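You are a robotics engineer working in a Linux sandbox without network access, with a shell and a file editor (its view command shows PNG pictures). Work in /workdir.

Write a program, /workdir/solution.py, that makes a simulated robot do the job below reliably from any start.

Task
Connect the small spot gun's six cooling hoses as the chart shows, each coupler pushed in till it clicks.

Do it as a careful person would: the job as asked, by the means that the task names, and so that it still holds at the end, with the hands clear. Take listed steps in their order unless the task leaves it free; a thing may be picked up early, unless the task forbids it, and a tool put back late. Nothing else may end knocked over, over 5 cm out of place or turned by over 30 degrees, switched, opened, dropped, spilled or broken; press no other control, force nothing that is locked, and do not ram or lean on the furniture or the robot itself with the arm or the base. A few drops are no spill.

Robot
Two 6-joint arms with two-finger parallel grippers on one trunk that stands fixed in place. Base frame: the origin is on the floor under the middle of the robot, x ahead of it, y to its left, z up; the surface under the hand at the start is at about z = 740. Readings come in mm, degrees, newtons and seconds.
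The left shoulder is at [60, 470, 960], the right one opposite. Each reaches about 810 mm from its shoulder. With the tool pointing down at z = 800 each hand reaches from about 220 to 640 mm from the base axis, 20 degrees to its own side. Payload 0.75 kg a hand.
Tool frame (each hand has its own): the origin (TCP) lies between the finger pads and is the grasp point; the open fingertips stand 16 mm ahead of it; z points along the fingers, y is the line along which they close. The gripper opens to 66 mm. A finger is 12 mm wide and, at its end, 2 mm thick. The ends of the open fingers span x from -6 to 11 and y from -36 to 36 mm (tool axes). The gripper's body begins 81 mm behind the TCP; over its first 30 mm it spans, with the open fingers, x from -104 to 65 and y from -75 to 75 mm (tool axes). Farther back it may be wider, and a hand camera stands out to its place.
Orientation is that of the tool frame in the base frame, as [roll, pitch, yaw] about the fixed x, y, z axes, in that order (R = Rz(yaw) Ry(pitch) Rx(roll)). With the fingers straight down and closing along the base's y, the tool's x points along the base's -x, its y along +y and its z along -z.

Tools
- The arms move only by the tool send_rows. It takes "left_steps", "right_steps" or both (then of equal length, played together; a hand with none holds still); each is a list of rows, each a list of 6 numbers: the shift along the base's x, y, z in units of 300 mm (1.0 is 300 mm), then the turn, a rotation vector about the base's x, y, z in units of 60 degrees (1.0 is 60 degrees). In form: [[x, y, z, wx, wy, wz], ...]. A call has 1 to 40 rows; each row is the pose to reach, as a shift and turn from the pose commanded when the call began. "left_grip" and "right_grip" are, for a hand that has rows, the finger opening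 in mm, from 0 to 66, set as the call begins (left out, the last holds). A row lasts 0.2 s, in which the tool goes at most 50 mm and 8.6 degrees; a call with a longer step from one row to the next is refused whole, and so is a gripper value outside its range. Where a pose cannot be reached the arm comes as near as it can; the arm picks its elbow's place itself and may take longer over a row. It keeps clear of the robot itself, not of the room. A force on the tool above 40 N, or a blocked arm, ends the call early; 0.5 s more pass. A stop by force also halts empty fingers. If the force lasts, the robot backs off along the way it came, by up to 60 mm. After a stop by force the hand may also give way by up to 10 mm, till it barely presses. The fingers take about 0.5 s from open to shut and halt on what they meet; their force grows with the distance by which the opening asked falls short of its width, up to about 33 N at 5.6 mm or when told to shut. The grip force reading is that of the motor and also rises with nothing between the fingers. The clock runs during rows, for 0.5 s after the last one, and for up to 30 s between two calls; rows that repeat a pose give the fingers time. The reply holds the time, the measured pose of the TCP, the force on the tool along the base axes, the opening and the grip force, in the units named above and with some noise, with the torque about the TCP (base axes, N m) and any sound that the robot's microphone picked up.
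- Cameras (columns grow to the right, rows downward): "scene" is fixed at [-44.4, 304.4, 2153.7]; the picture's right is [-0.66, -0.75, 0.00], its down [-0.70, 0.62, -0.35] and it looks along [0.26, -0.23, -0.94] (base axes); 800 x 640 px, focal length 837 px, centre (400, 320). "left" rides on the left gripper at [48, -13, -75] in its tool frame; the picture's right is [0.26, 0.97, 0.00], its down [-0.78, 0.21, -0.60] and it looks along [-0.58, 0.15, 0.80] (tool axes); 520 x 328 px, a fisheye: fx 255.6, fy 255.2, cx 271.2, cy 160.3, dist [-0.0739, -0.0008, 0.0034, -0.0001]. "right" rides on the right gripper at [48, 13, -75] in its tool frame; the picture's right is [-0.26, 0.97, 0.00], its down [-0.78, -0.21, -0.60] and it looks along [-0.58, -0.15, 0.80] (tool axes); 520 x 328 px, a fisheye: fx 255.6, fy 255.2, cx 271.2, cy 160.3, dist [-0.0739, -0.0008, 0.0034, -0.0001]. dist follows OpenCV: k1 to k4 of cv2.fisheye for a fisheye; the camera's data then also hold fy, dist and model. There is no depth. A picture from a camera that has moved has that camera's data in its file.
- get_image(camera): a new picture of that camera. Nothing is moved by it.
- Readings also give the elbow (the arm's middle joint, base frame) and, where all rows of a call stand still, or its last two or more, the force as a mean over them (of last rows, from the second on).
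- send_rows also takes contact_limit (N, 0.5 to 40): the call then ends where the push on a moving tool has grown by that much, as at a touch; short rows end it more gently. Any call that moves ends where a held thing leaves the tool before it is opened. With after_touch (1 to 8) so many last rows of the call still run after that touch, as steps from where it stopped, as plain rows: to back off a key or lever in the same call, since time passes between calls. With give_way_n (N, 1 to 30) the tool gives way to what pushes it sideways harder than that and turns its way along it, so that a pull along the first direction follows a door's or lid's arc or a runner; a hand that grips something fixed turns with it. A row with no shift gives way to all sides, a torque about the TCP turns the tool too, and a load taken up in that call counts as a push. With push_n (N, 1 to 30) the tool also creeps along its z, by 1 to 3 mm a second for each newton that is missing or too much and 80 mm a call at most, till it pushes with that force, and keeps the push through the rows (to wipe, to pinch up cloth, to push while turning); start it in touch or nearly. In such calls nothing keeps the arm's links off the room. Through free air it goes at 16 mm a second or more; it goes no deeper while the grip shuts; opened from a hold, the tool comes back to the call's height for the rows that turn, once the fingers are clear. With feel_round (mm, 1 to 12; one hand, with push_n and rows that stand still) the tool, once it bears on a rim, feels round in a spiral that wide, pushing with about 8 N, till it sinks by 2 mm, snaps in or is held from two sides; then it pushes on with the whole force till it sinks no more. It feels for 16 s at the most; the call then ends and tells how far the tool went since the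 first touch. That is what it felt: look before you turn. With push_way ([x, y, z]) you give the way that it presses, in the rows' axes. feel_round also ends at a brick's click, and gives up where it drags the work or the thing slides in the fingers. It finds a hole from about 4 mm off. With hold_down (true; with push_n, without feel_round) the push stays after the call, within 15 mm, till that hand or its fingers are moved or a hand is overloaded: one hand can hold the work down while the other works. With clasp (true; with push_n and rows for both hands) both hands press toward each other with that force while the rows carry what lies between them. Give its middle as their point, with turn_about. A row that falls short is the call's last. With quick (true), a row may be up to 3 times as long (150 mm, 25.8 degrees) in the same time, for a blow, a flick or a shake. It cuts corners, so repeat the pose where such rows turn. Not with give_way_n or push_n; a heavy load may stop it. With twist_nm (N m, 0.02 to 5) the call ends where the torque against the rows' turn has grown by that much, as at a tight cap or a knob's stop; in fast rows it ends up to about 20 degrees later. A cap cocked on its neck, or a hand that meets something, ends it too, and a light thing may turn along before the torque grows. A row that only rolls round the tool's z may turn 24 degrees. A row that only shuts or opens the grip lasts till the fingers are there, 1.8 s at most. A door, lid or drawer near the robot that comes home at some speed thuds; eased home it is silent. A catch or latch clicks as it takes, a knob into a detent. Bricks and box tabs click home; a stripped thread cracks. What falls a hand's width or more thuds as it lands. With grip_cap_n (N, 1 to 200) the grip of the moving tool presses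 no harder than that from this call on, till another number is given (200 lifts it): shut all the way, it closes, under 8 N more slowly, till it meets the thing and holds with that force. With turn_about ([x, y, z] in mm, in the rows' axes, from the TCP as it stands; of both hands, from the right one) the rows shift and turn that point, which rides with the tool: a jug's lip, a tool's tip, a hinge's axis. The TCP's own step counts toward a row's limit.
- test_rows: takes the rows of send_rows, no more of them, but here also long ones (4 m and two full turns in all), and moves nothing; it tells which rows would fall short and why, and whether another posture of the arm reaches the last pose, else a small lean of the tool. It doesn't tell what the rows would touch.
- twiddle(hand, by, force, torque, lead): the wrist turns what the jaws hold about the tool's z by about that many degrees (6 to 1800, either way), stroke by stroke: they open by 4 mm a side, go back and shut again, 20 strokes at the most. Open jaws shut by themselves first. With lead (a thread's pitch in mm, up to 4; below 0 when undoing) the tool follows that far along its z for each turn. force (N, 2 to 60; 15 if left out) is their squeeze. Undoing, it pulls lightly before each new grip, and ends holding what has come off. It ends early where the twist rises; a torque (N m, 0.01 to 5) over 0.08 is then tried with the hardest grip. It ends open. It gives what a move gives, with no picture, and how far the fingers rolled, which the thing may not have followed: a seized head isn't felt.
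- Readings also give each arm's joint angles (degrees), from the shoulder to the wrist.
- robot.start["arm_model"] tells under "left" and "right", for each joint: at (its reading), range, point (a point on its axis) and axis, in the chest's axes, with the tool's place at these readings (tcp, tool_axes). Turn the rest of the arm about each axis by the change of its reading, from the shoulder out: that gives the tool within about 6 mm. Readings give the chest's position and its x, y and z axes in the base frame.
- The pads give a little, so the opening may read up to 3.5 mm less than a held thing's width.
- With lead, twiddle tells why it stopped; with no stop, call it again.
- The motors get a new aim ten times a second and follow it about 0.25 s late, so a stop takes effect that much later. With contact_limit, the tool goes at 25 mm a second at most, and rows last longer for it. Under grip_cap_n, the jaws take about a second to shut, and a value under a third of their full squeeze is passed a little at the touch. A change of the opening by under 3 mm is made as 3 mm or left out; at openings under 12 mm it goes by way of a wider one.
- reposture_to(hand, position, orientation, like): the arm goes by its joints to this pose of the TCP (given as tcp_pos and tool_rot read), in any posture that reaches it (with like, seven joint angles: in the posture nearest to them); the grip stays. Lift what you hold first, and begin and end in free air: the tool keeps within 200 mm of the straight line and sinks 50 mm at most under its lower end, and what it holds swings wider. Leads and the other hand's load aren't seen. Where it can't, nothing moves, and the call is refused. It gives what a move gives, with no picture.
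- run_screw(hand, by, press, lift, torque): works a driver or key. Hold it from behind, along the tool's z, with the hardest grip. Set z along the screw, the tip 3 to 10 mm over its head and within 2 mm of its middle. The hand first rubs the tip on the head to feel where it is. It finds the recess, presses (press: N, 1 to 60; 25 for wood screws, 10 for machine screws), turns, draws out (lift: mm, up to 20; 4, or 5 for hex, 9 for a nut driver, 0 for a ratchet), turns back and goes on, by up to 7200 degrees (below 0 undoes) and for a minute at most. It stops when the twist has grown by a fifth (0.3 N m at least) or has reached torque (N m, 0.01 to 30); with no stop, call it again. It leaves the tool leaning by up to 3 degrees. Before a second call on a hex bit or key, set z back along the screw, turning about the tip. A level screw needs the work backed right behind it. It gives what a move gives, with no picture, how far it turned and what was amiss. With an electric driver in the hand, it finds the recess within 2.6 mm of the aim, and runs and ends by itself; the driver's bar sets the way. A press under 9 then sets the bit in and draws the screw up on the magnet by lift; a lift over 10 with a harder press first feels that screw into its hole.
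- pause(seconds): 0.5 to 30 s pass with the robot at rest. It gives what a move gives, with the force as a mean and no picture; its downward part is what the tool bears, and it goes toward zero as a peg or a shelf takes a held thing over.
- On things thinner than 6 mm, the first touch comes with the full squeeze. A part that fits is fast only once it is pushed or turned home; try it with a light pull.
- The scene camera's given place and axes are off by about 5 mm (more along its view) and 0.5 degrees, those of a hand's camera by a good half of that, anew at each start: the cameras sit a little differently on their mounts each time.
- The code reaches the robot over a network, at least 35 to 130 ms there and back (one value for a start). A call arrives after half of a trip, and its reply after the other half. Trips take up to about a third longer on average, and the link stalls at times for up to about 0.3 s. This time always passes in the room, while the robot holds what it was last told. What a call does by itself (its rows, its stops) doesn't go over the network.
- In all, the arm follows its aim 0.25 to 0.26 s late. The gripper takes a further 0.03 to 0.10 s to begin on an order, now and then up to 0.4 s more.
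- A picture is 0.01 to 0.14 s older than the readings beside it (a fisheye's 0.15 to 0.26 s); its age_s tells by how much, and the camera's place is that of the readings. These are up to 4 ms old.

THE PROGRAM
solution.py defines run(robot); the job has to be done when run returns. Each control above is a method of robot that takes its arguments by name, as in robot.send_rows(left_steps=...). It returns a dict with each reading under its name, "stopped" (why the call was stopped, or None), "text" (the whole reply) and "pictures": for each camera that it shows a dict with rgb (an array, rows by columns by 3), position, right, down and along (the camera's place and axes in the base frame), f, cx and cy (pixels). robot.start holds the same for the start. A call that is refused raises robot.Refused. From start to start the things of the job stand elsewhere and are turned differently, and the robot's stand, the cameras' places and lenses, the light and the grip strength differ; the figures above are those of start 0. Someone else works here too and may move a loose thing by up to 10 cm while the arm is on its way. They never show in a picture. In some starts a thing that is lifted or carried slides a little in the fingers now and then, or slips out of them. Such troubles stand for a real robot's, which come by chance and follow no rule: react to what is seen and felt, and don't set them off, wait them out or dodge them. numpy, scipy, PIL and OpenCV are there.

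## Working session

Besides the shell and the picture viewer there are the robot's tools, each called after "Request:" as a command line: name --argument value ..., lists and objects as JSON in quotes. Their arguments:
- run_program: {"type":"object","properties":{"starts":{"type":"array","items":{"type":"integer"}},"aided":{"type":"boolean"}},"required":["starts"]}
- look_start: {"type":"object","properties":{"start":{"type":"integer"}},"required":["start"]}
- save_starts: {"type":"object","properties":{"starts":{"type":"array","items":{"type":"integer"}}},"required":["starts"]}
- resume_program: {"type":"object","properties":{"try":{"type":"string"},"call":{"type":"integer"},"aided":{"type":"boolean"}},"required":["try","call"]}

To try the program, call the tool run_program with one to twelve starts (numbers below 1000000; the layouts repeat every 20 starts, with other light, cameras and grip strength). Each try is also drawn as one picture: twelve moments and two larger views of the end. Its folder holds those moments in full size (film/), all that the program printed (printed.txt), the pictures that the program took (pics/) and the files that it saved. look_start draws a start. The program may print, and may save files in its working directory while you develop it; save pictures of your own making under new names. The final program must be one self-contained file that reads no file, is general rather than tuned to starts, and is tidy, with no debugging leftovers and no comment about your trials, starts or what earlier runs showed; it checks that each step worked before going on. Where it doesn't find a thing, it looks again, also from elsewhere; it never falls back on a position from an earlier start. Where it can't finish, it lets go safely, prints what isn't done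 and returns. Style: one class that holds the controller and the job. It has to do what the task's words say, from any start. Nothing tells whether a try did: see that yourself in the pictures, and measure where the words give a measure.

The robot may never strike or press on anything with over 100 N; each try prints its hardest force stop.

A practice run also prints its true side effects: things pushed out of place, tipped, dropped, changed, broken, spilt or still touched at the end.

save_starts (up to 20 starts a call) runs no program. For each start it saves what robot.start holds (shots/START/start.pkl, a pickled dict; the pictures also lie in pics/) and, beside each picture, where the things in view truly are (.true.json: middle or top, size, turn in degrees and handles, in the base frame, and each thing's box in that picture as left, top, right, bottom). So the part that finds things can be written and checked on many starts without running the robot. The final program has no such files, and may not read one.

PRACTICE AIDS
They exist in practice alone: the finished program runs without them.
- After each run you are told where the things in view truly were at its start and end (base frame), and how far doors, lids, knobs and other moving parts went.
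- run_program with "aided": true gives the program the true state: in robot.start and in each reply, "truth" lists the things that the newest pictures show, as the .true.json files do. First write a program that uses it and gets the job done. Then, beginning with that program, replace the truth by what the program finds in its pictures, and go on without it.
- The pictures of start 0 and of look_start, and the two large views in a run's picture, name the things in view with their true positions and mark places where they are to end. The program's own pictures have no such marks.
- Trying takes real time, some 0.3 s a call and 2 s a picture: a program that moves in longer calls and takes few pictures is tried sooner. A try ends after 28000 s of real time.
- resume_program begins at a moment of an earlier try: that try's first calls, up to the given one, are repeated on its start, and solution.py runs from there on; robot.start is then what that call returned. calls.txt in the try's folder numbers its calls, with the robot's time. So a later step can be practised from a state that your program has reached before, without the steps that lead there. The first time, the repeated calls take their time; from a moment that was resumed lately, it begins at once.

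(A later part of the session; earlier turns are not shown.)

```bash
cd /workdir && sed -n 800,1180p main.py
```

```text
        self.snapped = False
        self.failures, self.shifts = [], 0  # since the last coupler went in
        self.rng = np.random.default_rng(0)

    # Moving

    def read_pose(self, hand):
        angles = self.reading[hand + '_tool_rot']
        return pose(self.reading[hand + '_tcp_pos'], Rot.from_euler('xyz', angles, degrees=True).as_matrix())

    def tool(self, hand):
        return self.read_pose(hand) @ self.skew[hand]

    def joints(self, hand, tool):
        return joints_at(self.shoulder[hand], tool @ inv(self.skew[hand]))

    def sag(self, hand):
        """How far each joint's command lies ahead of the joint, friction apart."""
        lead = joints_at(self.shoulder[hand], self.command[hand]) - self.joints(hand, self.tool(hand))
        return wrap(lead) - self.side[hand] * DEAD_BAND

    def send(self, hand, poses, opening=None, **options):
        """Commands the poses as rows; tells whether they all ran."""
        if opening is not None:
            options[hand + '_grip'] = opening
        for first in range(0, len(poses), 40):
            rows, origin = poses[first:first + 40], self.command[hand]
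            steps = np.hstack([(rows - origin)[:, :3, 3] / 300, rotvec(rows @ inv(origin)) / 60])
            try:
                self.reading = self.robot.send_rows(**{hand + '_steps': steps.tolist()}, **options)
            except self.robot.Refused as refusal:
                print('REFUSED', refusal)  #D
                return False
            self.command[hand] = rows[-1]
            self.snapped |= 'snap' in self.reading['text']
            DEBUG_SEND(self, hand)  #D
            if self.reading['stopped'] or 'out of reach' in self.reading['text']:
                self.command[hand], self.side[hand] = self.read_pose(hand), np.zeros(6)
                return False
        return True

    def go(self, hand, *poses, opening=None, gain=1, stride=28):
        """Moves the tool through the poses, leading each joint across the dead band of its friction."""
        start = previous = self.joints(hand, self.tool(hand))
        side, sag, aims = self.side[hand], self.sag(hand), []
        for q in self.joints(hand, route(self.shoulder[hand], [self.tool(hand), *poses], stride)):
            side = side + (np.sign(q - previous) - side) * np.minimum(abs(q - previous) / .1, 1)
            kept = np.exp(-(abs(q - start).max() / 30) ** 2)
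            aims.append(start + gain * (q - start) + kept * sag + side * DEAD_BAND)
            previous = q
        self.side[hand] = side
        return self.send(hand, tool_at(self.shoulder[hand], np.array(aims + aims[-1:] * (1 + (len(aims) > 3)))), opening)

    def grip(self, hand, opening, **options):
        self.send(hand, np.array([self.command[hand]] * 2), opening, **options)
        return self.reading[hand + '_width']

    def press(self, hand, tool, held, sag, force):
        """Aims at that pose of the tool and pushes with that force along the axis of the held coupler."""
        shoulder, coupler, q = self.shoulder[hand], tool @ inv(held), self.joints(hand, tool)
        nudged = tool_at(shoulder, q + .01 * np.eye(6)) @ self.skew[hand] @ inv(held)
        levers = (inv(coupler) @ nudged)[:, 0, 3] / np.radians(.01) / 1000
        self.side[hand] = np.sign(force) * np.tanh((self.joints(hand, coupler @ pose(3 * EX) @ held) - q) / .1)
        goal = tool_at(shoulder, q + sag + self.side[hand] * DEAD_BAND + np.degrees(force * levers / STIFFNESS))
        return self.send(hand, np.array([*route(shoulder, [self.command[hand], goal], 48 if force else 12), goal]))

    def parking(self, hand):
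        return pose(self.shoulder[hand] * [1, 1.15, 1] + [140, 0, 90], np.diag([-1, 1, -1]))

    def park(self, hand):
        """Withdraws the hand. If a hose holds it back, it goes down again, opens wider and turns out of the hose."""
        low = self.tool(hand)
        for twist in (0, 25, -25, 0):
            if self.go(hand, raised(self.tool(hand), TRAVEL_Z), self.parking(hand)):
                break
            self.go(hand, low, pose(low[:3, 3], turn(twist * EZ) @ low[:3, :3]), opening=LOOK_OPENING)

    def let_go(self, hand):
        self.grip(hand, GRASP_OPENING - 1)
        self.go(hand, self.tool(hand) @ pose(-40 * EZ), stride=15)

    # Looking

    def picture(self, camera):
        pic = self.robot.get_image(camera=camera)['pictures'][camera]
        if camera not in HANDS:
            return carried(pic, pose())
        return carried(pic, self.tool(camera) @ pose(self.camera_shift[camera]) @ inv(self.read_pose(camera)))

    def overview(self, camera):
        """A picture of the table and the gun, by the scene camera or from a hand that is held high."""
        if camera not in HANDS:
            return self.picture(camera)
        side = np.sign(self.shoulder[camera][1])
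        self.go(camera, level_pose([225, 120 * side, 1110], -15 * side) @ holding(4), opening=14)
        self.grip(camera, 14)
        pic = self.picture(camera)
        self.park(camera)
        return pic

    def true_up(self, hand, name, socket):
        """Turns the tool's axes so that a socket that the hand has seen is square with the gun; returns that socket."""
        tool = self.tool(hand)
        fix = pose(tool[:3, 3], self.gun[:3, :3] @ socket[:3, :3].T) @ pose(-tool[:3, 3])
        self.skew[hand] = self.gun_skew[hand] = inv(self.read_pose(hand)) @ fix @ tool
        self.gun_offset[hand] = (fix @ socket - socket_pose(self.gun, name))[:3, 3]
        return fix @ socket

    def locate_gun(self):
        for camera in ('scene', 'scene', *HANDS):
            gun, score = find_gun(self.overview(camera))
            print('gun', gun[:3, 3], bearing(gun[:3, 0]), score)  #D
            if score > .4:
                self.gun = gun
                return True
        return False

    def calibrate(self, hand):
        """Finds the camera's true place by the fingertips, seen against several backgrounds, and then the gun."""
        frames = []
        for name, least_share in zip('B1A' if hand == 'left' else 'CD6', (.8, .7, .55)):
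            socket = socket_pose(self.gun, name)
            for back, up, tilt in ((190, 130, 0), (160, 85, 0), (95, 110, 20), (95, 35, 20)):
                self.go(hand, socket @ pose([-back, 0, up]) @ holding(tilt), opening=66)
                self.grip(hand, 66)
                pic, tool = self.picture(hand), self.tool(hand)
                frames.append(pic['rgb'])
            edges = finger_edges(self.reading[hand + '_width'])
            silhouette = dict(pic, rgb=np.maximum.reduce(frames))
            fingers, _, support = fit(silhouette, tool, lambda T: edges, [2.5, 2.5, 3.5, .01, .01, .01])
            DEBUG_FIT(silhouette, fingers, edges, support)  #D
            print(hand, 'fingers', apply(inv(tool), fingers[:3, 3]), support.mean().round(2))  #D
            if support.mean() < least_share:
                continue
            self.camera_shift[hand] -= apply(inv(tool), fingers[:3, 3])
            pic['position'] += (tool - fingers)[:3, 3]
            found, count = max((fit_socket(pic, guess, name, self.plugged, None, [8, 8, 7, 3, 2, 4])
                                for guess in socket @ pose(lattice((-14, 2), span(32, 16), [0]))), key=itemgetter(1))
            print(hand, 'socket', (found - socket)[:3, 3], rotvec(found), count.round())  #D
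            if count > 70:
                self.true_up(hand, name, found)
                self.offset[hand] = self.gun_offset[hand]
                return True
        return False

    def trace(self):
        """The hoses in the latest overview. A free end that may be another hose's counts as unseen."""
        found = []
        for colour in CHART:
            readings = trace_hoses(self.scene, colour, self.gun, self.plugged, self.hoses)
            least, hoses = readings[0]
            for hose in hoses:
                seat, end = hose.ends
                rivals = [other for cost, others in readings if cost < least + 6 for other in others
                          if seat.socket and other.ends[0].socket == seat.socket]
                if any(norm(other.shape[-1] - hose.shape[-1]) > 15 for other in rivals):
                    end = end._replace(score=0)
                found.append(hose._replace(ends=[seat, end]))
            DEBUG_READINGS(found, colour, readings)  #D
        return found

    def survey(self):
        """Checks the sockets and finds the hoses with the scene camera."""
        self.scene = self.overview('scene')
        blank_gun(self.scene, self.gun)
        self.plugged = [name for name in self.plugged if occupied(self.scene, self.gun, name)]
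        self.clicked &= set(self.plugged)
        self.hoses = self.trace()

    def look_again(self, hand):
        """Seeks the unfinished hoses from elsewhere, with that hand's camera."""
        self.skew[hand] = self.gun_skew[hand]
        pic = self.overview(hand)
        gun, score = find_gun(pic)
        print('  lookout', hand, (gun - self.gun)[:3, 3], round(score, 2))  #D
        self.scene = carried(pic, self.gun @ inv(gun) if score > .35 else pose(-self.gun_offset[hand]))
        blank_gun(self.scene, self.gun)
        finished = [hose for hose in self.hoses if seats(hose) in map(set, PAIRS)]
        self.hoses = finished + [hose for hose in self.trace() if not any(seats(hose) & seats(f) for f in finished)]

    # Planning

    def posture(self, hand, tools):
        """The joint angles that will bring the tool to these poses."""
        return joints_at(self.shoulder[hand], tools @ inv(self.gun_skew[hand]))

    def clearances(self, tools):
        """How clear the gripper stays of the gun with its seated couplers, and of the deck, on its way to these poses."""
        hover = hovering(tools)
        points = np.concatenate([gripper_points(tools, GRASP_OPENING), gripper_points(hover, LOOK_OPENING),
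                                 gripper_points(pose(35 * EZ) @ hover, LOOK_OPENING)], -2)
        seats = [((-55, 0), (SOCKET_Y[name] - 8, SOCKET_Y[name] + 8), (-8, 8)) for name in self.plugged]
        return (box_distance(apply(inv(self.gun), points), GUN_BOXES + seats).min(-1),
                box_distance(abs(points + np.mean(list(self.offset.values()), 0)), DECK_BOXES).min(-1))

    def pick_costs(self, tools, crowd):
        """What it costs each hand to come down to these poses."""
        gun, deck = self.clearances(tools)
        costs = excess(12, gun) + 10 * excess(2, gun) + .6 * excess(10, deck) + 10 * excess(0, deck)
        fingers = gripper_points(tools, GRASP_OPENING - 3)[..., :45, :]
        gaps = crowd.query(fingers, distance_upper_bound=10)[0].reshape(costs.shape + (5, 9)).min(-1)
        costs = costs + np.minimum(excess(9, gaps) / 6, 1) @ [16, 7, 3, 3, 3]
        high = raised(hovering(tools), TRAVEL_Z)
        costs = np.stack([costs + np.maximum(strain(self.posture(hand, tools)), strain(self.posture(hand, high)))
                          for hand in HANDS], -1)
        return costs + self.misgivings(tools[..., :2, 3] + FINGER_TIP[2] * tools[..., :2, 2])

    def misgivings(self, places):
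        """What it costs each hand to try again where a plan has failed."""
        return sum((norm(places - place[:2], axis=-1) < 24)[..., None] * [22 if other == hand else 12 for other in HANDS]
                   for hand, place in self.failures)

    def grip_costs(self, grips):
        """Upright grips are preferred; after failures, chance varies the choice."""
        tilts, leans, _ = np.transpose(grips)
        return .1 * abs(tilts - 20) + .01 * leans ** 2 + self.rng.random(len(grips)) * 4 * min(len(self.failures), 3)

    def approach(self, name, roll):
        """Poses of a coupler above and before its socket, and pressed home."""
        places = [[-TIP - 24, 0, CARRY_Z - SOCKET_Z], [-TIP - 24, 0, 14], [SEATED + 8, 0, 0]]
        return socket_pose(self.gun, name) @ pose(places) @ rolled(roll)

    def arrival(self, hand, name, tilt):
        """Cost and roll of a hand's best way to work at a socket; rolling toward its shoulder lengthens its reach."""
        outward = 1 if hand == 'left' else -1
        hemmed = any(SOCKET_Y[other] - SOCKET_Y[name] == 36 * outward for other in self.plugged)
        rolls = np.array([0, 8, 16] + [24] * (not hemmed)) * -outward
        q = self.posture(hand, np.array([self.approach(name, roll) for roll in rolls]) @ holding(tilt))
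        costs = strain(q).max(1) + .3 * excess(52, q[:, -1, 2]) + (.3 if hemmed else .12) * abs(rolls)
        return costs.min(), rolls[costs.argmin()]

    def plug_costs(self, couplers, yaws, name, grips, crowd):
        """What it costs to plug lying couplers into a socket, by coupler, grip and hand; yaws are their windings."""
        tools = taking(couplers, grips)
        coiled = np.stack([abs(tool_yaw(self.shoulder[hand], tools) - yaws[..., None]) > 180 for hand in HANDS], -1)
        arrivals = [[self.arrival(hand, name, grip[0])[0] for hand in HANDS] for grip in grips]
        return self.pick_costs(tools, crowd) + 45 * coiled + self.grip_costs(grips)[:, None] + arrivals

    def outlook(self, shapes, seat, name, crowd):
        """How hard the last end of each foreseen shape will be to plug, allowing for errors of foresight."""
        errors = np.array([[14, 14, 10], [-14, 14, -10], [14, -14, -10], [-14, -14, 10]])
        yaws = winding(shapes, seat, name)[:, None] + errors[:, 2]
        couplers = level_pose(shapes[:, None, -1] + errors * [1, 1, 0], yaws)
        costs = self.plug_costs(couplers, yaws, name, [(20, lean, 0) for lean in (0, -18, 18)], crowd)
        return 25 * np.log1p(costs.min((2, 3)) / 25).mean(1)

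    def overhang(self, shapes, margin):
        """How far these shapes come within that margin of the table's edges, or of the end of the room on the right."""
        x, y, _ = np.moveaxis(apply(inv(self.gun), shapes), -1, 0)
        return sum(excess(margin, room.min(-1)) for room in (x - TABLE_EDGE_X, TABLE_EDGE_Y - y, y - ROOM_END_Y))

    def hangs(self, hose):
        """Whether a hose's last end has gone over an edge."""
        return self.overhang(hose.shape[-5:], 0) > 5 + 20 * bool(hose.ends[1].score)

    def burial(self, shapes, pairs, allowed):
        """By how much more than is allowed each point lies within the loops between these pairs of sockets."""
        points = apply(inv(self.gun), shapes)
        return reduce(np.maximum, (loop_depth(pair, points) - allowed for pair in pairs), 0 * points[..., 0])

    def disorder(self, shapes, error=0):
        """Cost of shapes, foreseen with that error, that near an edge, are sharply bent, or end among finished loops."""
        finished = [pair for pair in PAIRS if set(pair) <= set(self.plugged)]
        risk = .3 * self.overhang(shapes, 20 + error) + 3 * self.overhang(shapes[:, [0, -1]], 12 + error)
        return (np.minimum(risk, 150) + 15 * excess((np.radians(np.diff(link_yaws(shapes))) ** 2).sum(1), 1)
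                + .6 * np.minimum(self.burial(shapes[:, -1], finished, -15), 70))

    def grasp(self, hand, hose, thing, on_hose, grip, crowd, height=CARRY_Z):
        """How to take a thing, draw it clear of the gun and of a hose that covers its tip, and lift it."""
        covered = not on_hose and crowd.query(apply(thing, [18 * EX, TIP * EX]))[0].min() < 9
        x, back = apply(inv(self.gun), thing[:3, 3])[0], pose(-35 * covered * EX)
        leaning = thing @ rolled(grip[1])
        way_out = [leaning @ pose(10 * EZ), pose(-excess(x, -45) * EX + 12 * EZ) @ leaning @ back,
                   raised(pose(-excess(x, -70) * EX) @ thing @ back, height)]
        return Grasp(hand, hose.colour, leaning, on_hose, holding(*grip, on_hose), np.array(way_out), None)

    def plug_plans(self, hose, name, crowd):
        """Plans that plug a hose's last end into that socket, the cheapest first.

        A first end should leave the second easy to plug, and should rather pull the hose than push it into a heap.
        """
        other, end = hose.ends
        yaw = winding(hose.shape, other.socket, name)
        costs = self.plug_costs(end.pose, np.array(yaw), name, PLUG_GRIPS, crowd)
        costs += 150 * excess(.6, end.score) + 25 * (not other.score) + 4 * excess(hose.doubt, 22)
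        if not other.socket:
            out = self.grasp(None, hose, end.pose, False, PLUG_GRIPS[0], crowd).way_out[-1]
            places = [end.pose, out, *socket_pose(self.gun, name) @ pose([(SEATED - 38) * EX, SEATED * EX])]
            ways = np.array([[[*T[:2, 3], spin]] for T, spin in zip(places, (0, 0, -yaw, -yaw))])
            shapes = dragged(hose, [LINKS], ways, False)[:, ::-1]
            costs += (np.minimum(self.outlook(shapes, name, PARTNER[name], crowd), 25) + self.disorder(shapes)
                      + .5 * excess(290, norm((places[-1] - other.pose)[:2, 3])))
        for g, h in zip(*ranked(costs)):
            grasp = self.grasp(HANDS[h], hose, end.pose, False, PLUG_GRIPS[g], crowd)
            yield Plan(costs[g, h], grasp, name, self.arrival(HANDS[h], name, PLUG_GRIPS[g][0])[1])

    def moving_costs(self, tools, goals, turns, crowd):
        """What it costs each hand to go on from these poses of the tool and to lay down at the goals, after these turns."""
        spins = np.stack([tool_yaw(self.shoulder[hand], goals) - tool_yaw(self.shoulder[hand], tools) for hand in HANDS], -1)
        return .5 * self.pick_costs(goals, crowd) + 200 * (abs(spins - turns[..., None]) > 90)

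    def clearing_plans(self, hose, others, crowd):
        """Plans that draw a loose hose's last end toward the robot, out of the way of the loops to come."""
        other, end = hose.ends
        spots = apply(self.gun, lattice(np.arange(-240, -180, 10), np.arange(-510, 301, 15), [LYING_Z - SOCKET_Z]))
        side, away = np.sign((end.pose - other.pose)[1, 3]), spots - other.pose[:3, 3]
        pulls = norm(away, axis=1) * np.sign(side * away[:, 1]) - HOSE_LENGTH - 2 * STUB
        spots, away, pulls = (values[abs(pulls - 70) < 85] for values in (spots, away, pulls))
        if not len(spots):
            return
        yaws = (bearing(away) + 90 * side) / 2
        turns = wrap(yaws - bearing(end.pose[:3, 0]))[:, None]
        ways = np.array([np.tile(end.pose[:3, 3] * [1, 1, 0], (len(spots), 1)), np.hstack([spots[:, :2], turns])])
        shapes = dragged(hose, [LINKS] * len(spots), ways, True)
        before, after = (self.burial(line, PAIRS, 15).mean(-1) for line in (hose.shape, shapes))
        beside = sum((KDTree(resample(near.shape, 100)).query(shapes)[0] < 14).sum(1) * (1 + (near.colour == hose.colour))
                     for near in others)
        results = 1.5 * after + 200 * (after > .85 * before) + .5 * beside + .05 * abs(pulls - 15) + self.disorder(shapes)
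        tools = taking(end.pose, SHIFT_GRIPS)
        goals = level_pose(spots, yaws)[:, None] @ [holding(tilt, 0, flip) for tilt, _, flip in SHIFT_GRIPS]
        costs = (self.pick_costs(tools, crowd) + self.grip_costs(SHIFT_GRIPS)[:, None] + 150 * excess(.6, end.score)
                 + 2 * self.moving_costs(tools, goals, turns, crowd) + results[:, None, None])
        for i, g, h in zip(*ranked(costs)):
            grasp = self.grasp(HANDS[h], hose, end.pose, False, SHIFT_GRIPS[g], crowd)
            yield Plan(costs[i, g, h], grasp, None, level_pose(spots[i], yaws[i]))

    def handholds(self, hose, crowd):
        """Where a hose can be taken: its nodes, their poses, the tool's poses by grip, and the costs by grip and hand."""
        end = hose.ends[1]
        things = np.array([*level_pose(hose.shape[2:-2], bearing(hose.shape[3:-1] - hose.shape[1:-3])), end.pose])
        tools = np.array([*taking(things[:-1], SHIFT_GRIPS, True), taking(end.pose, SHIFT_GRIPS)])
        unsure = 200 * ((self.overhang(things[:, None, :3, 3], 0) > 3) | (things[:, 2, 3] > LYING_Z + 2))
        unsure[-1] += 60 * (end.score < .4)
        costs = self.pick_costs(tools, crowd) + self.grip_costs(SHIFT_GRIPS)[:, None] + unsure[:, None, None]
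        return np.r_[2:LINKS - 1, LINKS], things, tools, costs

    def shift_plans(self, hose, name, crowd, trials=1200):
        """Plans that take a hose somewhere and lay it so that its last end can be plugged, the cheapest first.

        Held between its ends, it is dragged low, so that they don't spring away.
        """
        seat, end = hose.ends[0].socket, hose.ends[1]
        nodes, things, tools, picks = self.handholds(hose, crowd)
        odds = np.exp((picks.min() - picks) / 8 + (picks.min(1, keepdims=True) - picks) / 3)
        odds[-1] *= 4
        p, g, h = np.unravel_index(self.rng.choice(odds.size, trials, p=odds.ravel() / odds.sum()), odds.shape)

        start, moves, on_hose = things[p, :3, 3], self.rng.normal(size=(trials, 3)) * [70, 80, 30], nodes[p] < LINKS
        goal, root = start + moves * [1, 1, 0], hose.shape[0]
        moves[:, 2] += wrap(bearing(goal - root) - bearing(start - root)) * (1 + bool(seat))
        goals = level_pose(goal, bearing(things[p, :3, 0]) + moves[:, 2])
        laying = goals @ np.array([holding(tilt, 0, flip) for tilt, _, flip in SHIFT_GRIPS])[g]
        heights = np.where(on_hose, DRAG_Z, CARRY_Z)
        paths = np.linspace(start, goal, 8) * [1, 1, 0] + heights[:, None] * EZ
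        taut = excess(norm(goal - root, axis=1), nodes[p] * HOSE_LENGTH / LINKS) * bool(seat)
        costs = (picks[p, g, h] + self.moving_costs(tools[p, g], laying, moves[:, 2], crowd)[np.arange(trials), h]
                 + 2 * taut + 40 * (crowd.query(paths)[0].min(0) < 14) + .03 * norm(moves, axis=1))

        good = np.argsort(costs)[:trials // 2]
        start, near_gun = start[good] * [1, 1, 0], excess(apply(inv(self.gun), start[good])[:, :1], -70)
        shapes = dragged(hose, nodes[p[good]], np.array([start, start - near_gun * EX, start + moves[good]]), True)
        moved = norm(shapes[:, -1] - hose.shape[-1], axis=1)
        costs = (costs[good] + self.outlook(shapes, seat, name, crowd) + self.disorder(shapes, 35 * on_hose[good])
                 + .02 * moved + excess(50, moved) * (.3 + 2 * excess(.6, end.score)))
        for i, cost in zip(good[np.argsort(costs)], np.sort(costs)[:20]):
            grasp = self.grasp(HANDS[h[i]], hose, things[p[i]], on_hose[i], SHIFT_GRIPS[g[i]], crowd, heights[i])
            yield Plan(cost, grasp, None, goals[i])

    def extraction(self, hand, hose, onward=()):
        """Cost and grasp of pulling out a hose's first end, lifting it and leading it through further poses."""
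        end = hose.ends[0]
        cost, roll = self.arrival(hand, end.socket, 20)
        way_out = np.array([*self.approach(end.socket, roll)[1::-1], *onward])
        return (cost + self.misgivings(end.pose[:2, 3]) * np.ones(2))[HANDS.index(hand)], Grasp(
            hand, hose.colour, end.pose @ rolled(roll), False, holding(20), way_out, end.socket)

    def unplug_plans(self, hose, crowd):
        """Plans that pull out a hose's first end and lay it down.

        It is laid so far off that a free second end is drawn along, or to its own side of a seated one, where it
        won't spring away.
```

```bash
cd /workdir && sed -n 1180,1550p main.py
```

```text
        won't spring away.
        """
        end, other = hose.ends
        spots = apply(self.gun, lattice(np.arange(-230, -100, 40), np.arange(-480, 301, 30), [LYING_Z - SOCKET_Z]))
        away, side = (spots - other.pose[:3, 3])[:, :2], np.sign((end.pose - other.pose)[1, 3])
        if other.socket:
            goals, misses = level_pose(spots, 70 * side), 2 * norm(away - (-125, 295 * side), axis=1)
        else:
            goals, misses = level_pose(spots, bearing(away).clip(-50, 50)), abs(norm(away, axis=1) - 1.25 * HOSE_LENGTH)
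        layings = self.pick_costs(goals @ holding(20), crowd) + .15 * misses[:, None] + 8 * self.rng.random((len(spots), 2))
        efforts, grasps = zip(*(self.extraction(hand, hose) for hand in HANDS))
        costs = .5 * layings + efforts + 20 * bool(other.score)
        for g, h in zip(*ranked(costs)):
            yield Plan(costs[g, h], grasps[h], None, goals[g])

    def hoist_plans(self, hose, crowd):
        """Plans that bring a seated hose back from the table's edge.

        It is pulled out, raised till it hangs from the hand, and laid along the table from that hand's side.
        """
        spots, sides = lattice((-185, -170), np.arange(-260, 61, 20), [LYING_Z - SOCKET_Z]), np.array([1, -1])
        goals = self.gun @ level_pose(np.repeat(spots[:, None], 2, 1), -99 * sides)
        far_ends = (goals @ pose(-(HOSE_LENGTH + 2 * STUB) * EX))[..., None, :3, 3]
        costs = (.5 * self.pick_costs(goals @ holding(20), crowd).diagonal(0, 1, 2) + self.overhang(far_ends, 90)
                 + [self.extraction(hand, hose)[0] for hand in HANDS])
        top = socket_pose(self.gun, hose.ends[0].socket) @ pose([-70, 0, 390], axes_along(0, 45))
        for g, h in zip(*ranked(costs, 40)):
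            arc = [goals[g, h] @ pose([-back, 0, up], axes_along(0, pitch))
                   for back, up, pitch in ((420, 490, 30), (150, 370, 25), (0, CARRY_Z - LYING_Z, 0))]
            yield Plan(costs[g, h], self.extraction(HANDS[h], hose, [top, *arc])[1], None, goals[g, h])

    def feasible(self, plan):
        grasp = plan.grasp
        tool = grasp.thing @ grasp.held
        onward = self.approach(plan.socket, plan.goal) if plan.socket else [raised(plan.goal, grasp.way_out[-1, 2, 3]), plan.goal]
        way = [self.parking(grasp.hand), raised(hovering(tool), TRAVEL_Z), hovering(tool), tool,
               *np.concatenate([grasp.way_out, onward]) @ grasp.held]
        q = self.posture(grasp.hand, route(self.shoulder[grasp.hand], way))
        on_table = np.array([tool] * (not grasp.seat) + way[-1:] * (not plan.socket))
        return (((JOINT_RANGE[0] < q) & (q < JOINT_RANGE[1])).all() and abs(np.diff(q, axis=0)).max() < 40
                and np.min(self.clearances(on_table)) > 0)

    def loose_choices(self, hose, others, crowd):
        """What can be done with a hose that sits in no socket.

        Hoses on top and near the gun go first. No loop should be made over a loose hose: that one is cleared away.
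        A hose that hangs over an edge is plugged at once, as it might fall if it were laid down.
        """
        loose = [other for other in others if not other.ends[1].socket]
        burden = 45 * sum(covers(self.scene, other, hose) for other in loose)
        delay = np.interp(-apply(inv(self.gun), hose.shape)[:, 0], (0, 45, 130, 300), (0, 100, 170, 205)).mean() + burden
        hanging = self.hangs(hose) or self.hangs(reverse(hose))
        for way in (hose, reverse(hose)):
            for pair in CHART[hose.colour]:
                if not set(pair) & set(self.plugged):
                    name = pair[int(way.shape[-1, 1] < way.shape[0, 1])]
                    harm = sum(min(15 * self.burial(other.shape, [pair], 30).max(), 400) for other in loose)
                    yield 0 if hanging else delay + harm, self.plug_plans(way, name, crowd)
                    if not hanging:
                        yield delay + harm + 45 + 8 * self.shifts, self.shift_plans(way, name, crowd)
            if self.overhang(way.shape[-1:], 14) and not hanging:
                name = CHART[hose.colour][1][int(way.shape[-1, 1] < way.shape[0, 1])]
                yield -160 + 40 * (self.shifts + len(self.failures)), self.shift_plans(way, name, crowd)
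            if self.burial(way.shape[-8:], self.missing(), 48).any() and not hanging:
                yield 260 + burden + 15 * self.shifts, self.clearing_plans(way, others, crowd)

    def choices(self, hose):
        """What can be done with a hose, as pairs of a fixed cost and plans that are only made when they are asked for.

        A mistake is undone first. Next comes a hose that is half done; it is taken out again if it makes no headway.
        """
        others = [other for other in self.hoses if other is not hose]
        crowd, (seat, last) = crowd_of(others), (end.socket for end in hose.ends)
        undoing = self.hoist_plans if not last and self.overhang(hose.shape, 12) > 0 else self.unplug_plans
        faulty = [way for way in (hose, reverse(hose))
                  if way.ends[0].socket and (astray(way, self.plugged) or way.ends[0].socket not in self.clicked)]
        if faulty:
            yield from ((-300, undoing(way, crowd)) for way in faulty)
        elif not seat:
            yield from self.loose_choices(hose, others, crowd)
        elif not last and self.hangs(hose):
            yield -100, undoing(hose, crowd)
        elif not last:
            yield -100, self.plug_plans(hose, PARTNER[seat], crowd)
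            yield -80 + 8 * self.shifts, self.shift_plans(hose, PARTNER[seat], crowd)
            yield 30 - 12 * (self.shifts + len(self.failures)), undoing(hose, crowd)
        elif hose.doubt > 28 and any(COLOUR[pair[0]] == hose.colour for pair in self.missing()):
            yield 1500 - hose.doubt, self.unplug_plans(hose, crowd)

    def best_plan(self):
        best = None
        for fixed, plans in sorted((choice for hose in self.hoses for choice in self.choices(hose)), key=itemgetter(0)):
            if best is None or fixed < best.cost:
                plan = next(filter(self.feasible, plans), None)
                DEBUG_OPTION(self, fixed, plans, plan)  #D
                if plan and (best is None or fixed + plan.cost < best.cost):
                    best = plan._replace(cost=fixed + plan.cost)
        return best

    def missing(self):
        """The chart's pairs of sockets that no hose is seen to join with both couplers clicked in."""
        joined = [seats(hose) & self.clicked for hose in self.hoses]
        return [pair for pair in PAIRS if set(pair) not in joined]

    # Handling

    def take(self, hand, tool, on_hose):
        """Comes down on a thing, narrowing the fingers so that they slip in beside it; tells how far it fell short."""
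        for height, opening in ((7, None), (2, 14 if on_hose else 21), (0, None), (0, None)):
            free = self.go(hand, tool @ pose(-height * EZ), opening=opening, stride=10)
            miss = apply(inv(tool), self.tool(hand)[:3, 3])
            print('   at', miss, self.reading[hand + '_ft_force'])  #D
            if not free or not height and miss[2] > -1.2 or self.reading[hand + '_ft_force'][2] > 18:
                break
        return -miss[2]

    def make_room(self, hand, tool, aside):
        """Pushes a coupler each way with the open fingers and comes down again; tells how far they still fall short."""
        for shift in (10, -10, 0):
            lifted = self.tool(hand) @ pose(-2 * EZ)
            self.go(hand, lifted, raised(pose(1.2 * shift * aside) @ tool, lifted[2, 3]), stride=6)
            short = self.take(hand, pose(shift * aside) @ tool, False)
            print('   room', shift, aside, round(short, 1))  #D
            if short < 4:
                break
        return short

    def spot(self, grasp):
        """Goes over the thing till it lies between the fingers, and finds it with the hand's camera: its pose, or None."""
        hand, centre, axes = grasp.hand, grasp.thing[:3, 3], grasp.thing[:3, :3]
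        self.skew[hand], offset = pose(rotation=turn(rotvec(self.gun_skew[hand]) * EZ)), self.offset[hand]
        for height in (TRAVEL_Z, 0):
            hover = hovering(pose(offset) @ grasp.thing @ grasp.held)
            if not self.go(hand, raised(hover, height), hover, opening=LOOK_OPENING):
                return None
            pic = self.picture(hand)
            offset, match = register(self.scene, pic, centre, self.offset[hand])
            print('  aside', apply(inv(self.tool(hand)), centre + offset)[1].round(1), round(match, 2))  #D
            if abs(apply(inv(self.tool(hand)), centre + offset)[1]) < 9:
                break
        doubt = [.1, 3, 3, .01, 1, 8] if grasp.on_hose else [4, 3, 5, .01, 3, 5]
        thing, share = seek_thing(pic, pose(centre + offset, axes), grasp.colour, grasp.on_hose, doubt)
        clear = np.min(self.clearances(np.array([pose(centre, thing[:3, :3]) @ grasp.held]))) > -5
        print('  hover: reg', offset, round(match, 2), 'fit', thing[:3, 3] - centre, rotvec(inv(grasp.thing) @ thing), 'clear' if clear else 'TIGHT', round(share, 2))  #D
        return thing if share > .35 and match + .3 * share > .57 and clear else None

    def pick(self, grasp, firmly):
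        """Takes hold of a lying thing and lifts it; tells whether it is held."""
        hand, on_hose, thing = grasp.hand, grasp.on_hose, self.spot(grasp)
        if thing is None:
            return False
        self.go(hand, thing @ grasp.held @ pose(-20 * EZ), opening=GRASP_OPENING, stride=15)
        doubt = [.1, 2, 3, .01, 1, 4] if on_hose else [2, 2, 3, .01, 2, 3]
        pic = self.picture(hand)
        thing, share = (seek_thing if on_hose else fit_thing)(pic, thing, grasp.colour, on_hose, doubt)
        print('  near: fit', (thing - grasp.thing)[:3, 3], rotvec(inv(grasp.thing) @ thing), round(share, 2))  #D
        if share < .35:
            return False
        surprise = (thing - grasp.thing)[:3, 3] - self.offset[hand]
        self.offset[hand] = self.offset[hand] + surprise / 2 * (surprise[2] < 10)
        deeper = np.clip(surprise[2] - 8, 0, 5) * on_hose
        short = self.take(hand, thing @ grasp.held @ pose(deeper * EZ), on_hose)
        if 4 < short < 13 and not on_hose and not self.overhang(grasp.thing[None, :3, 3], 30):
            short = self.make_room(hand, thing @ grasp.held, roomier_side(pic, thing))
        if short > 4 and firmly:
            return False
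        self.grip(hand, 0, grip_cap_n=15 if on_hose else 200)
        print('  width', self.reading[hand + '_width'], self.reading[hand + '_finger_force'])  #D
        if self.holds(grasp):
            shift = pose((self.tool(hand) - grasp.thing @ grasp.held)[:3, 3])
            self.go(hand, *shift @ grasp.way_out @ grasp.held, stride=15)
        return self.holds(grasp)

    def holds(self, grasp):
        low, high = (3.5, 8.5) if grasp.on_hose else (12.5, 18.5)
        return low < self.reading[grasp.hand + '_width'] < high

    def lay_down(self, grasp, goal):
        """Lowers the held thing at the goal. If it can't get there, it goes down a little nearer the gun than it is."""
        hand, goal = grasp.hand, pose(self.offset[grasp.hand] + 6 * EZ) @ goal
        for height, stride, tries in ((grasp.way_out[-1, 2, 3], 20, 1), (goal[2, 3] + 12, 15, 4), (0, 8, 1)):
            for _ in range(tries):
                if self.go(hand, raised(goal, height) @ grasp.held, stride=stride):
                    break
                goal[:2, 3] = (self.tool(hand) @ inv(grasp.held))[:2, 3] + (15, 0)

    def sight(self, grasp, name, held, doubt):
        """The tool's pose in the held coupler's frame, or None if coupler or socket aren't seen as they should be."""
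        hand = grasp.hand
        pic, tool = self.picture(hand), self.tool(hand)
        play = np.array([3, 1, 3, .01, 5, 2]) * min(doubt / 3, 1)
        coupler, share = fit_thing(pic, tool @ inv(held), grasp.colour, False, play)
        socket, count = fit_socket(pic, self.socket(hand, name), name, self.plugged, coupler, [doubt] * 3 + [doubt / 4] * 3)
        slip = grasp.held @ inv(tool) @ coupler
        print('  sight: slip', slip[:3, 3], rotvec(slip), round(share, 2), 'socket', (socket - socket_pose(self.gun, name))[:3, 3], rotvec(socket), round(count), 'tip', apply(inv(socket) @ coupler, TIP * EX))  #D
        firm = self.holds(grasp) and abs(slip[0, 3]) < 6 and abs(slip[2, 3]) < 5 and norm(rotvec(slip)) < 14
        if not firm or share < .35 or count < 25:
            return None
        self.true_up(hand, name, socket)
        return inv(coupler) @ tool

    def socket(self, hand, name):
        """A socket's pose as this hand finds it."""
        return pose(self.gun_offset[hand]) @ socket_pose(self.gun, name)

    def aim(self, hand, name, held, tip):
        """The tool's pose that lines the coupler up with the socket, its tip at that place of the socket's frame."""
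        socket, axes = self.socket(hand, name), (self.tool(hand) @ inv(held))[:3, :3]
        lined_up = turn(np.degrees(np.cross(axes[:, 0], socket[:3, 0]))) @ axes
        return pose(apply(socket, tip - TIP * EX), lined_up) @ held

    def tip(self, hand, name, held):
        """Where the held coupler's tip is in the socket's frame."""
        return apply(inv(self.socket(hand, name)) @ self.tool(hand) @ inv(held), TIP * EX)

    def push_in(self, hand, name, held, aside=(0, 0, 0)):
        """Feeds the coupler into the bore in small steps, then pushes till it clicks; tells how deep its tip is."""
        tip = partial(self.tip, hand, name, held)

        def ahead(step):
            return self.aim(hand, name, held, (tip()[0] + step) * EX + aside)

        for _ in range(12):
            if tip()[0] < 0:
                self.go(hand, ahead(3), gain=.85)
                print('   tip', tip(), self.reading[hand + '_ft_force'])  #D
        sag = self.sag(hand)
        for force, least_depth in PUSHES:
            if self.snapped or not least_depth < tip()[0] < 24:
                break
            if not self.press(hand, ahead(2.5), held, sag, force):
                sag = np.zeros(6)
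            print('   press', force, tip(), self.reading[hand + '_ft_force'], 'STOP' * bool(self.reading['stopped']), 'SNAP' * self.snapped)  #D
        self.press(hand, self.tool(hand), held, sag, 0)
        return tip()[0]

    def take_seated(self, grasp, name, roll):
        """Takes hold of a coupler that sits in a socket; tells whether one is seen there."""
        hand = grasp.hand
        guess = self.socket(hand, name) @ pose((SEATED - 2) * EX) @ rolled(roll)
        self.go(hand, guess @ grasp.held @ pose(-30 * EZ), stride=12)
        coupler, share = fit_thing(self.picture(hand), guess, grasp.colour, False, [4, 3, 3, .01, 3, 3])
        print('  lodged', (inv(guess) @ coupler)[:3, 3], round(share, 2))  #D
        if share > .35:
            self.take(hand, coupler @ grasp.held, False)
            self.grip(hand, 0, grip_cap_n=200)
            print('  width', self.reading[hand + '_width'], self.reading[hand + '_finger_force'])  #D
        return share > .35

    def push_home(self, grasp, name, roll):
        """Takes fresh holds of a coupler that sticks in its socket and pushes again; tells whether it is still there."""
        grasp = grasp._replace(held=holding(20))
        for _ in range(3):
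            self.let_go(grasp.hand)
            if not self.take_seated(grasp, name, roll):
                return False
            held = self.sight(grasp, name, grasp.held, 3)
            if held is not None:
                self.push_in(grasp.hand, name, held)
            if self.snapped:
                break
        return True

    def unplug(self, grasp):
        """Pulls a coupler out of its socket and lifts it; tells whether it is held."""
        hand, name, roll = grasp.hand, grasp.seat, rotvec(inv(self.gun) @ grasp.thing)[0]
        self.skew[hand] = self.gun_skew[hand]
        hover = hovering(pose(self.gun_offset[hand]) @ grasp.thing @ grasp.held)
        if not self.go(hand, raised(hover, TRAVEL_Z), hover, opening=GRASP_OPENING):
            return False
        guess = self.socket(hand, name)
        socket, count = fit_socket(self.picture(hand), guess, name, self.plugged, None, [6, 6, 6, 1.5, 1.5, 1.5])
        print('  seat', (socket - guess)[:3, 3], rotvec(socket), round(count))  #D
        if count < 25:
            return False
        self.true_up(hand, name, socket)
        if not (self.take_seated(grasp, name, roll) and self.holds(grasp)):
            return False
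        held = grasp.held
        sag, start = self.sag(hand), self.tip(hand, name, held)[0]
        for force in PULLS:
            if not self.press(hand, self.aim(hand, name, held, (self.tip(hand, name, held)[0] - 2.5) * EX), held, sag, -force):
                sag = np.zeros(6)
            print('   pull', force, self.tip(hand, name, held), self.reading[hand + '_ft_force'], self.reading[hand + '_width'], 'STOP' * bool(self.reading['stopped']))  #D
            if self.tip(hand, name, held)[0] < start - 12:
                break
        self.press(hand, self.tool(hand), held, sag, 0)
        if not self.holds(grasp) or self.tip(hand, name, held)[0] > start - 10:
            return False
        self.clicked.discard(name)
        self.go(hand, self.aim(hand, name, held, -14 * EX), *pose(self.gun_offset[hand]) @ grasp.way_out @ grasp.held,
                stride=15)
        return self.holds(grasp)

    def plug(self, grasp, name, roll):
        """Carries the held coupler to its socket and pushes it in; tells whether it sits there."""
        hand, self.snapped = grasp.hand, False
        self.skew[hand] = self.gun_skew[hand]
        self.go(hand, *pose(self.gun_offset[hand]) @ self.approach(name, roll)[:2] @ grasp.held, stride=20)
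        held = self.sight(grasp, name, grasp.held, 6) if self.holds(grasp) else None
        for aside in ([0, 0, 0], [0, 0, 0], [0, 0, 0], [0, 0, 1.2], [0, 1.2, 0], [0, -1.2, 0], [0, 0, -1.2]):
            if held is None:
                break
            for gap in (19, 14):
                self.go(hand, self.aim(hand, name, held, -gap * EX), stride=12)
            held = self.sight(grasp, name, held, 2)
            if held is not None:
                depth = self.push_in(hand, name, held, aside)
                if self.snapped or depth > 8:
                    return self.snapped or self.push_home(grasp, name, roll)
                for gap in (8, 24):
                    self.go(hand, self.aim(hand, name, held, -gap * EX), stride=6)
                held = self.sight(grasp, name, held, 4)
        return False

    def carry_out(self, plan):
        """Tells whether the plan worked."""
        grasp, name = plan.grasp, plan.socket
        if not (self.unplug(grasp) if grasp.seat else self.pick(grasp, firmly=bool(name))):
            return False
        if not name:
            self.lay_down(grasp, plan.goal)
            self.shifts, self.failures = (0, []) if grasp.seat else (self.shifts + 1, self.failures)
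            return True
        if self.plug(grasp, name, plan.goal):
            self.plugged.append(name)
            self.clicked |= {name} if self.snapped else set()
            self.shifts, self.failures = 0, []
            return True
        if self.holds(grasp):
            self.go(grasp.hand, self.approach(name, plan.goal)[0] @ grasp.held, grasp.way_out[-1] @ grasp.held)
            self.lay_down(grasp, pose(-12 * EZ) @ grasp.way_out[1])
        return False

    def run(self):
        for hand in HANDS:
            self.park(hand)
        if not self.locate_gun():
            print('Nothing is connected: the gun was not found.')
            return
        for hand in HANDS:
            ready = self.calibrate(hand)
            self.park(hand)
            if not ready:
                print(f'Nothing is connected: the {hand} hand did not see the sockets.')
                return
        self.survey()
        lookouts, idle = itertools.cycle(HANDS), 0
        for _ in range(100):
            if not self.missing() or idle > 5:
                break
            plan = self.best_plan()
            DEBUG_PLAN(self, plan)  #D
            if plan:
                if not self.carry_out(plan):
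                    self.failures.append((plan.grasp.hand, plan.grasp.thing[:3, 3]))
                    print('  FAILED')  #D
                self.let_go(plan.grasp.hand)
                self.park(plan.grasp.hand)
            self.survey()
            idle = 0 if plan else idle + 1
            if idle % 3:
                self.look_again(next(lookouts))
        left = ', '.join('-'.join(sorted(pair)) for pair in self.missing())
        print('Not connected: ' + left if left else 'All six hoses are connected.')


def run(robot):
    HoseFitter(robot).run()
```

```bash
cd /workdir && ls runs/036_start136/pics | head -20; head -30 runs/036_start136/dbg.txt; cat t43.py; cat dev2.py; ls shots
```

```text
000_left.json
000_left.png
000_right.json
000_right.png
000_scene.json
000_scene.png
004_scene.json
004_scene.png
008_left.json
008_left.png
011_left.json
011_left.png
015_left.json
015_left.png
018_left.json
018_left.png
024_right.json
024_right.png
027_right.json
027_right.png
gun [490.  94. 802.] 0.0 0.45881653
left fingers [-0.1 -3.2  2.5] 1.0
left socket [-6.   0.5 -3.8] [-1.6  0.9  2.1] 99.0
right fingers [ 1.4 -1.7 -6.1] 0.98
right socket [ -4.7 -24.3  -8.3] [ 0.2  2.3 -6.6] 155.0
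  blue [132, 212] [[((225, -295), 0.86), ((259, 201), 0.0), 33]]
  red [102, 108, 137, 153] [[((464, -336), 0.96), ((364, 149), 0.0), 39], [((408, -280), 0.95), ((394, 215), 0.0), 45]]
    option 260 clear [394. 215.] 145 left red (394,215) yaw 93 end tilt 20 lean 0 -> ~ (260,349) yaw 97
    option 260 clear [ 408. -280.] 51 right red (408,-280) yaw -96 end tilt 20 lean 12 -> ~ (260,-416) yaw -96
    option 305 clear [364. 149.] 173 left red (364,149) yaw 107 end tilt 20 lean 0 -> ~ (260,274) yaw 99
    option 305 clear [ 464. -336.] 46 right red (464,-336) yaw -81 end tilt 20 lean 12 -> ~ (260,-356) yaw -96
== 1 t=46 real=56 311 right red (408,-280) yaw -96 end tilt 20 lean 12 -> ~ (260,-416) yaw -96
  aside -1.7 0.82
  hover: reg [ -6.8 -25.1  -4.2] 0.82 fit [ -8.6 -24.7  -4.9] [-0.  -4.4 -0.9] clear 0.85
  near: fit [ -7.2 -23.8  -4.4] [ 0.  -5.2 -1.3] 0.86
   at [-0.3  0.3 -7.4] [-7.8, -5.1, 5.9]
   at [ 0.9 -0.1 -2.7] [0.2, 3.6, 8.9]
   at [ 1.  -0.1 -2.8] [-9.4, -6.1, 9.4]
   at [ 1.1  0.2 -2.7] [-12.0, -4.2, 13.8]
  width 15.5 32.5
  blue [131, 196] [[((224, -295), 0.56), ((266, 200), 0.0), 38]]
  red [108, 124, 150, 166] [[((464, -336), 0.96), ((347, 145), 0.0), 39], [((262, -417), 0.74), ((330, 75), 0.0), 51]]
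    option 119 plug_ [347. 145.] 175 left red (347,145) yaw 107 end tilt 28 lean 0 -> 5 -24
    option 119 plug_ [347. 145.] 199 left red (347,145) yaw 107 end tilt 28 lean 0 -> 6 -24
    option 119 plug_ [ 464. -336.] 103 right red (464,-336) yaw -81 end tilt 20 lean 20 -> D 0
    option 119 plug_ [ 464. -336.] 113 right red (464,-336) yaw -81 end tilt 20 lean 20 -> F 0
    option 172 shift [347. 145.] 7 right red (400,-21) yaw 107 hose tilt 20 lean 0 -> ~ (410,-95) yaw 75
    option 172 shift [347. 145.] 7 left red (385,27) yaw 107 hose tilt 20 lean 0 flip -> ~ (380,-65) yaw 92
    option 172 shift [ 464. -336.] 6 right red (392,3) yaw -73 hose tilt 20 lean 0 flip -> ~ (283,-5) yaw -122
    option 172 shift [ 464. -336.] 5 left red (377,50) yaw -73 hose tilt 20 lean 0 -> ~ (353,92) yaw -162
# colour maps near the gun: t43.py RUN start cycle colour
from dev2 import *
m=load(debug=True); m._D['stdout']=True; m._D['trace']=True
out=[]
for a in sys.argv[2:]:
    run,s,c=a.split('/'); st,H,pic=state(run,s,int(c),m); gun=st['gun']; m.blank_gun(pic,gun); col=sys.argv[1]
    P=m.apply(gun,m.lattice(np.arange(70,-120,-.6),np.arange(260,-480,-.6),[m.LYING_Z-m.SOCKET_Z])); uv=m.pixels(pic,P); n=len(np.arange(70,-120,-.6))
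    im=m.sample(pic['rgb'],uv).reshape(n,-1,3)[...,::-1]; M=np.dstack([m.seen(pic,k,P).reshape(n,-1) for k in ('over '+col,'brass',col)])
    out+= [im,(np.clip(M,0,1)*255).astype(np.uint8)]
    r=m.trace_hoses(pic,col,gun,st['plugged'],[]); print([(round(c),len(h)) for c,h in r[:5]])
cv2.imwrite('v/m.png',np.vstack(out))
import re,glob,json,pickle,sys,os,types,numpy as np,cv2
def load(path='main.py',debug=False):
    m=types.ModuleType('m'); s=open('/workdir/'+path).read()
    if debug: s+=open('/workdir/debug_tail.py').read().replace('LIMIT','99').replace('FORCED','0').replace('RESUMED','None')
    else: s=''.join(l for l in s.splitlines(True) if not l.rstrip().endswith('#D'))
    sys.modules['m']=m; exec(compile(s,path,'exec'),m.__dict__); return m
def loadpic(f):
    d=json.load(open(f[:-4]+'.json')); d={k:(np.array(v,float) if isinstance(v,list) else v) for k,v in d.items()}
    d['rgb']=cv2.imread(f)[...,::-1].copy(); return d
def nums(s): return [float(x) for x in re.findall(r'-?\d+\.?\d*',s)]
def state(run,start,c,m):
    S=pickle.load(open('runs/%s_start%s/state%02d.pkl'%(run,start,c),'rb'))
    pic=dict(S['pic']); pic['rgb']=cv2.imdecode(S['png'],1)
    hoses=[m.Hose(*(h[0],h[1],[m.End(*e) for e in h[2]],h[3] if len(h)>3 else 0)[:len(m.Hose._fields)]) for h in S['hoses']]
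    return S['state'],hoses,pic
def events(d):
    "hand pictures with their debug lines"
    T=open(d+'/dbg.txt').read(); files=[f for f in sorted(glob.glob(d+'/pics/*.png')) if 'scene' not in f and '/000_' not in f]
    ev=[]
    for c in T.split('\n== ')[1:]:
        h=c.split('\n')[0]
        for l in c.split('\n'):
            if l.startswith(('  hover','  near','  sight','  lodged','  seat')): ev.append((int(h.split()[0]),h,l))
    return [(f,)+e for f,e in zip(files[len(files)-len(ev):],ev)]
0
1
10
11
12
13
14
15
16
17
18
19
2
3
4
5
6
7
8
9
```

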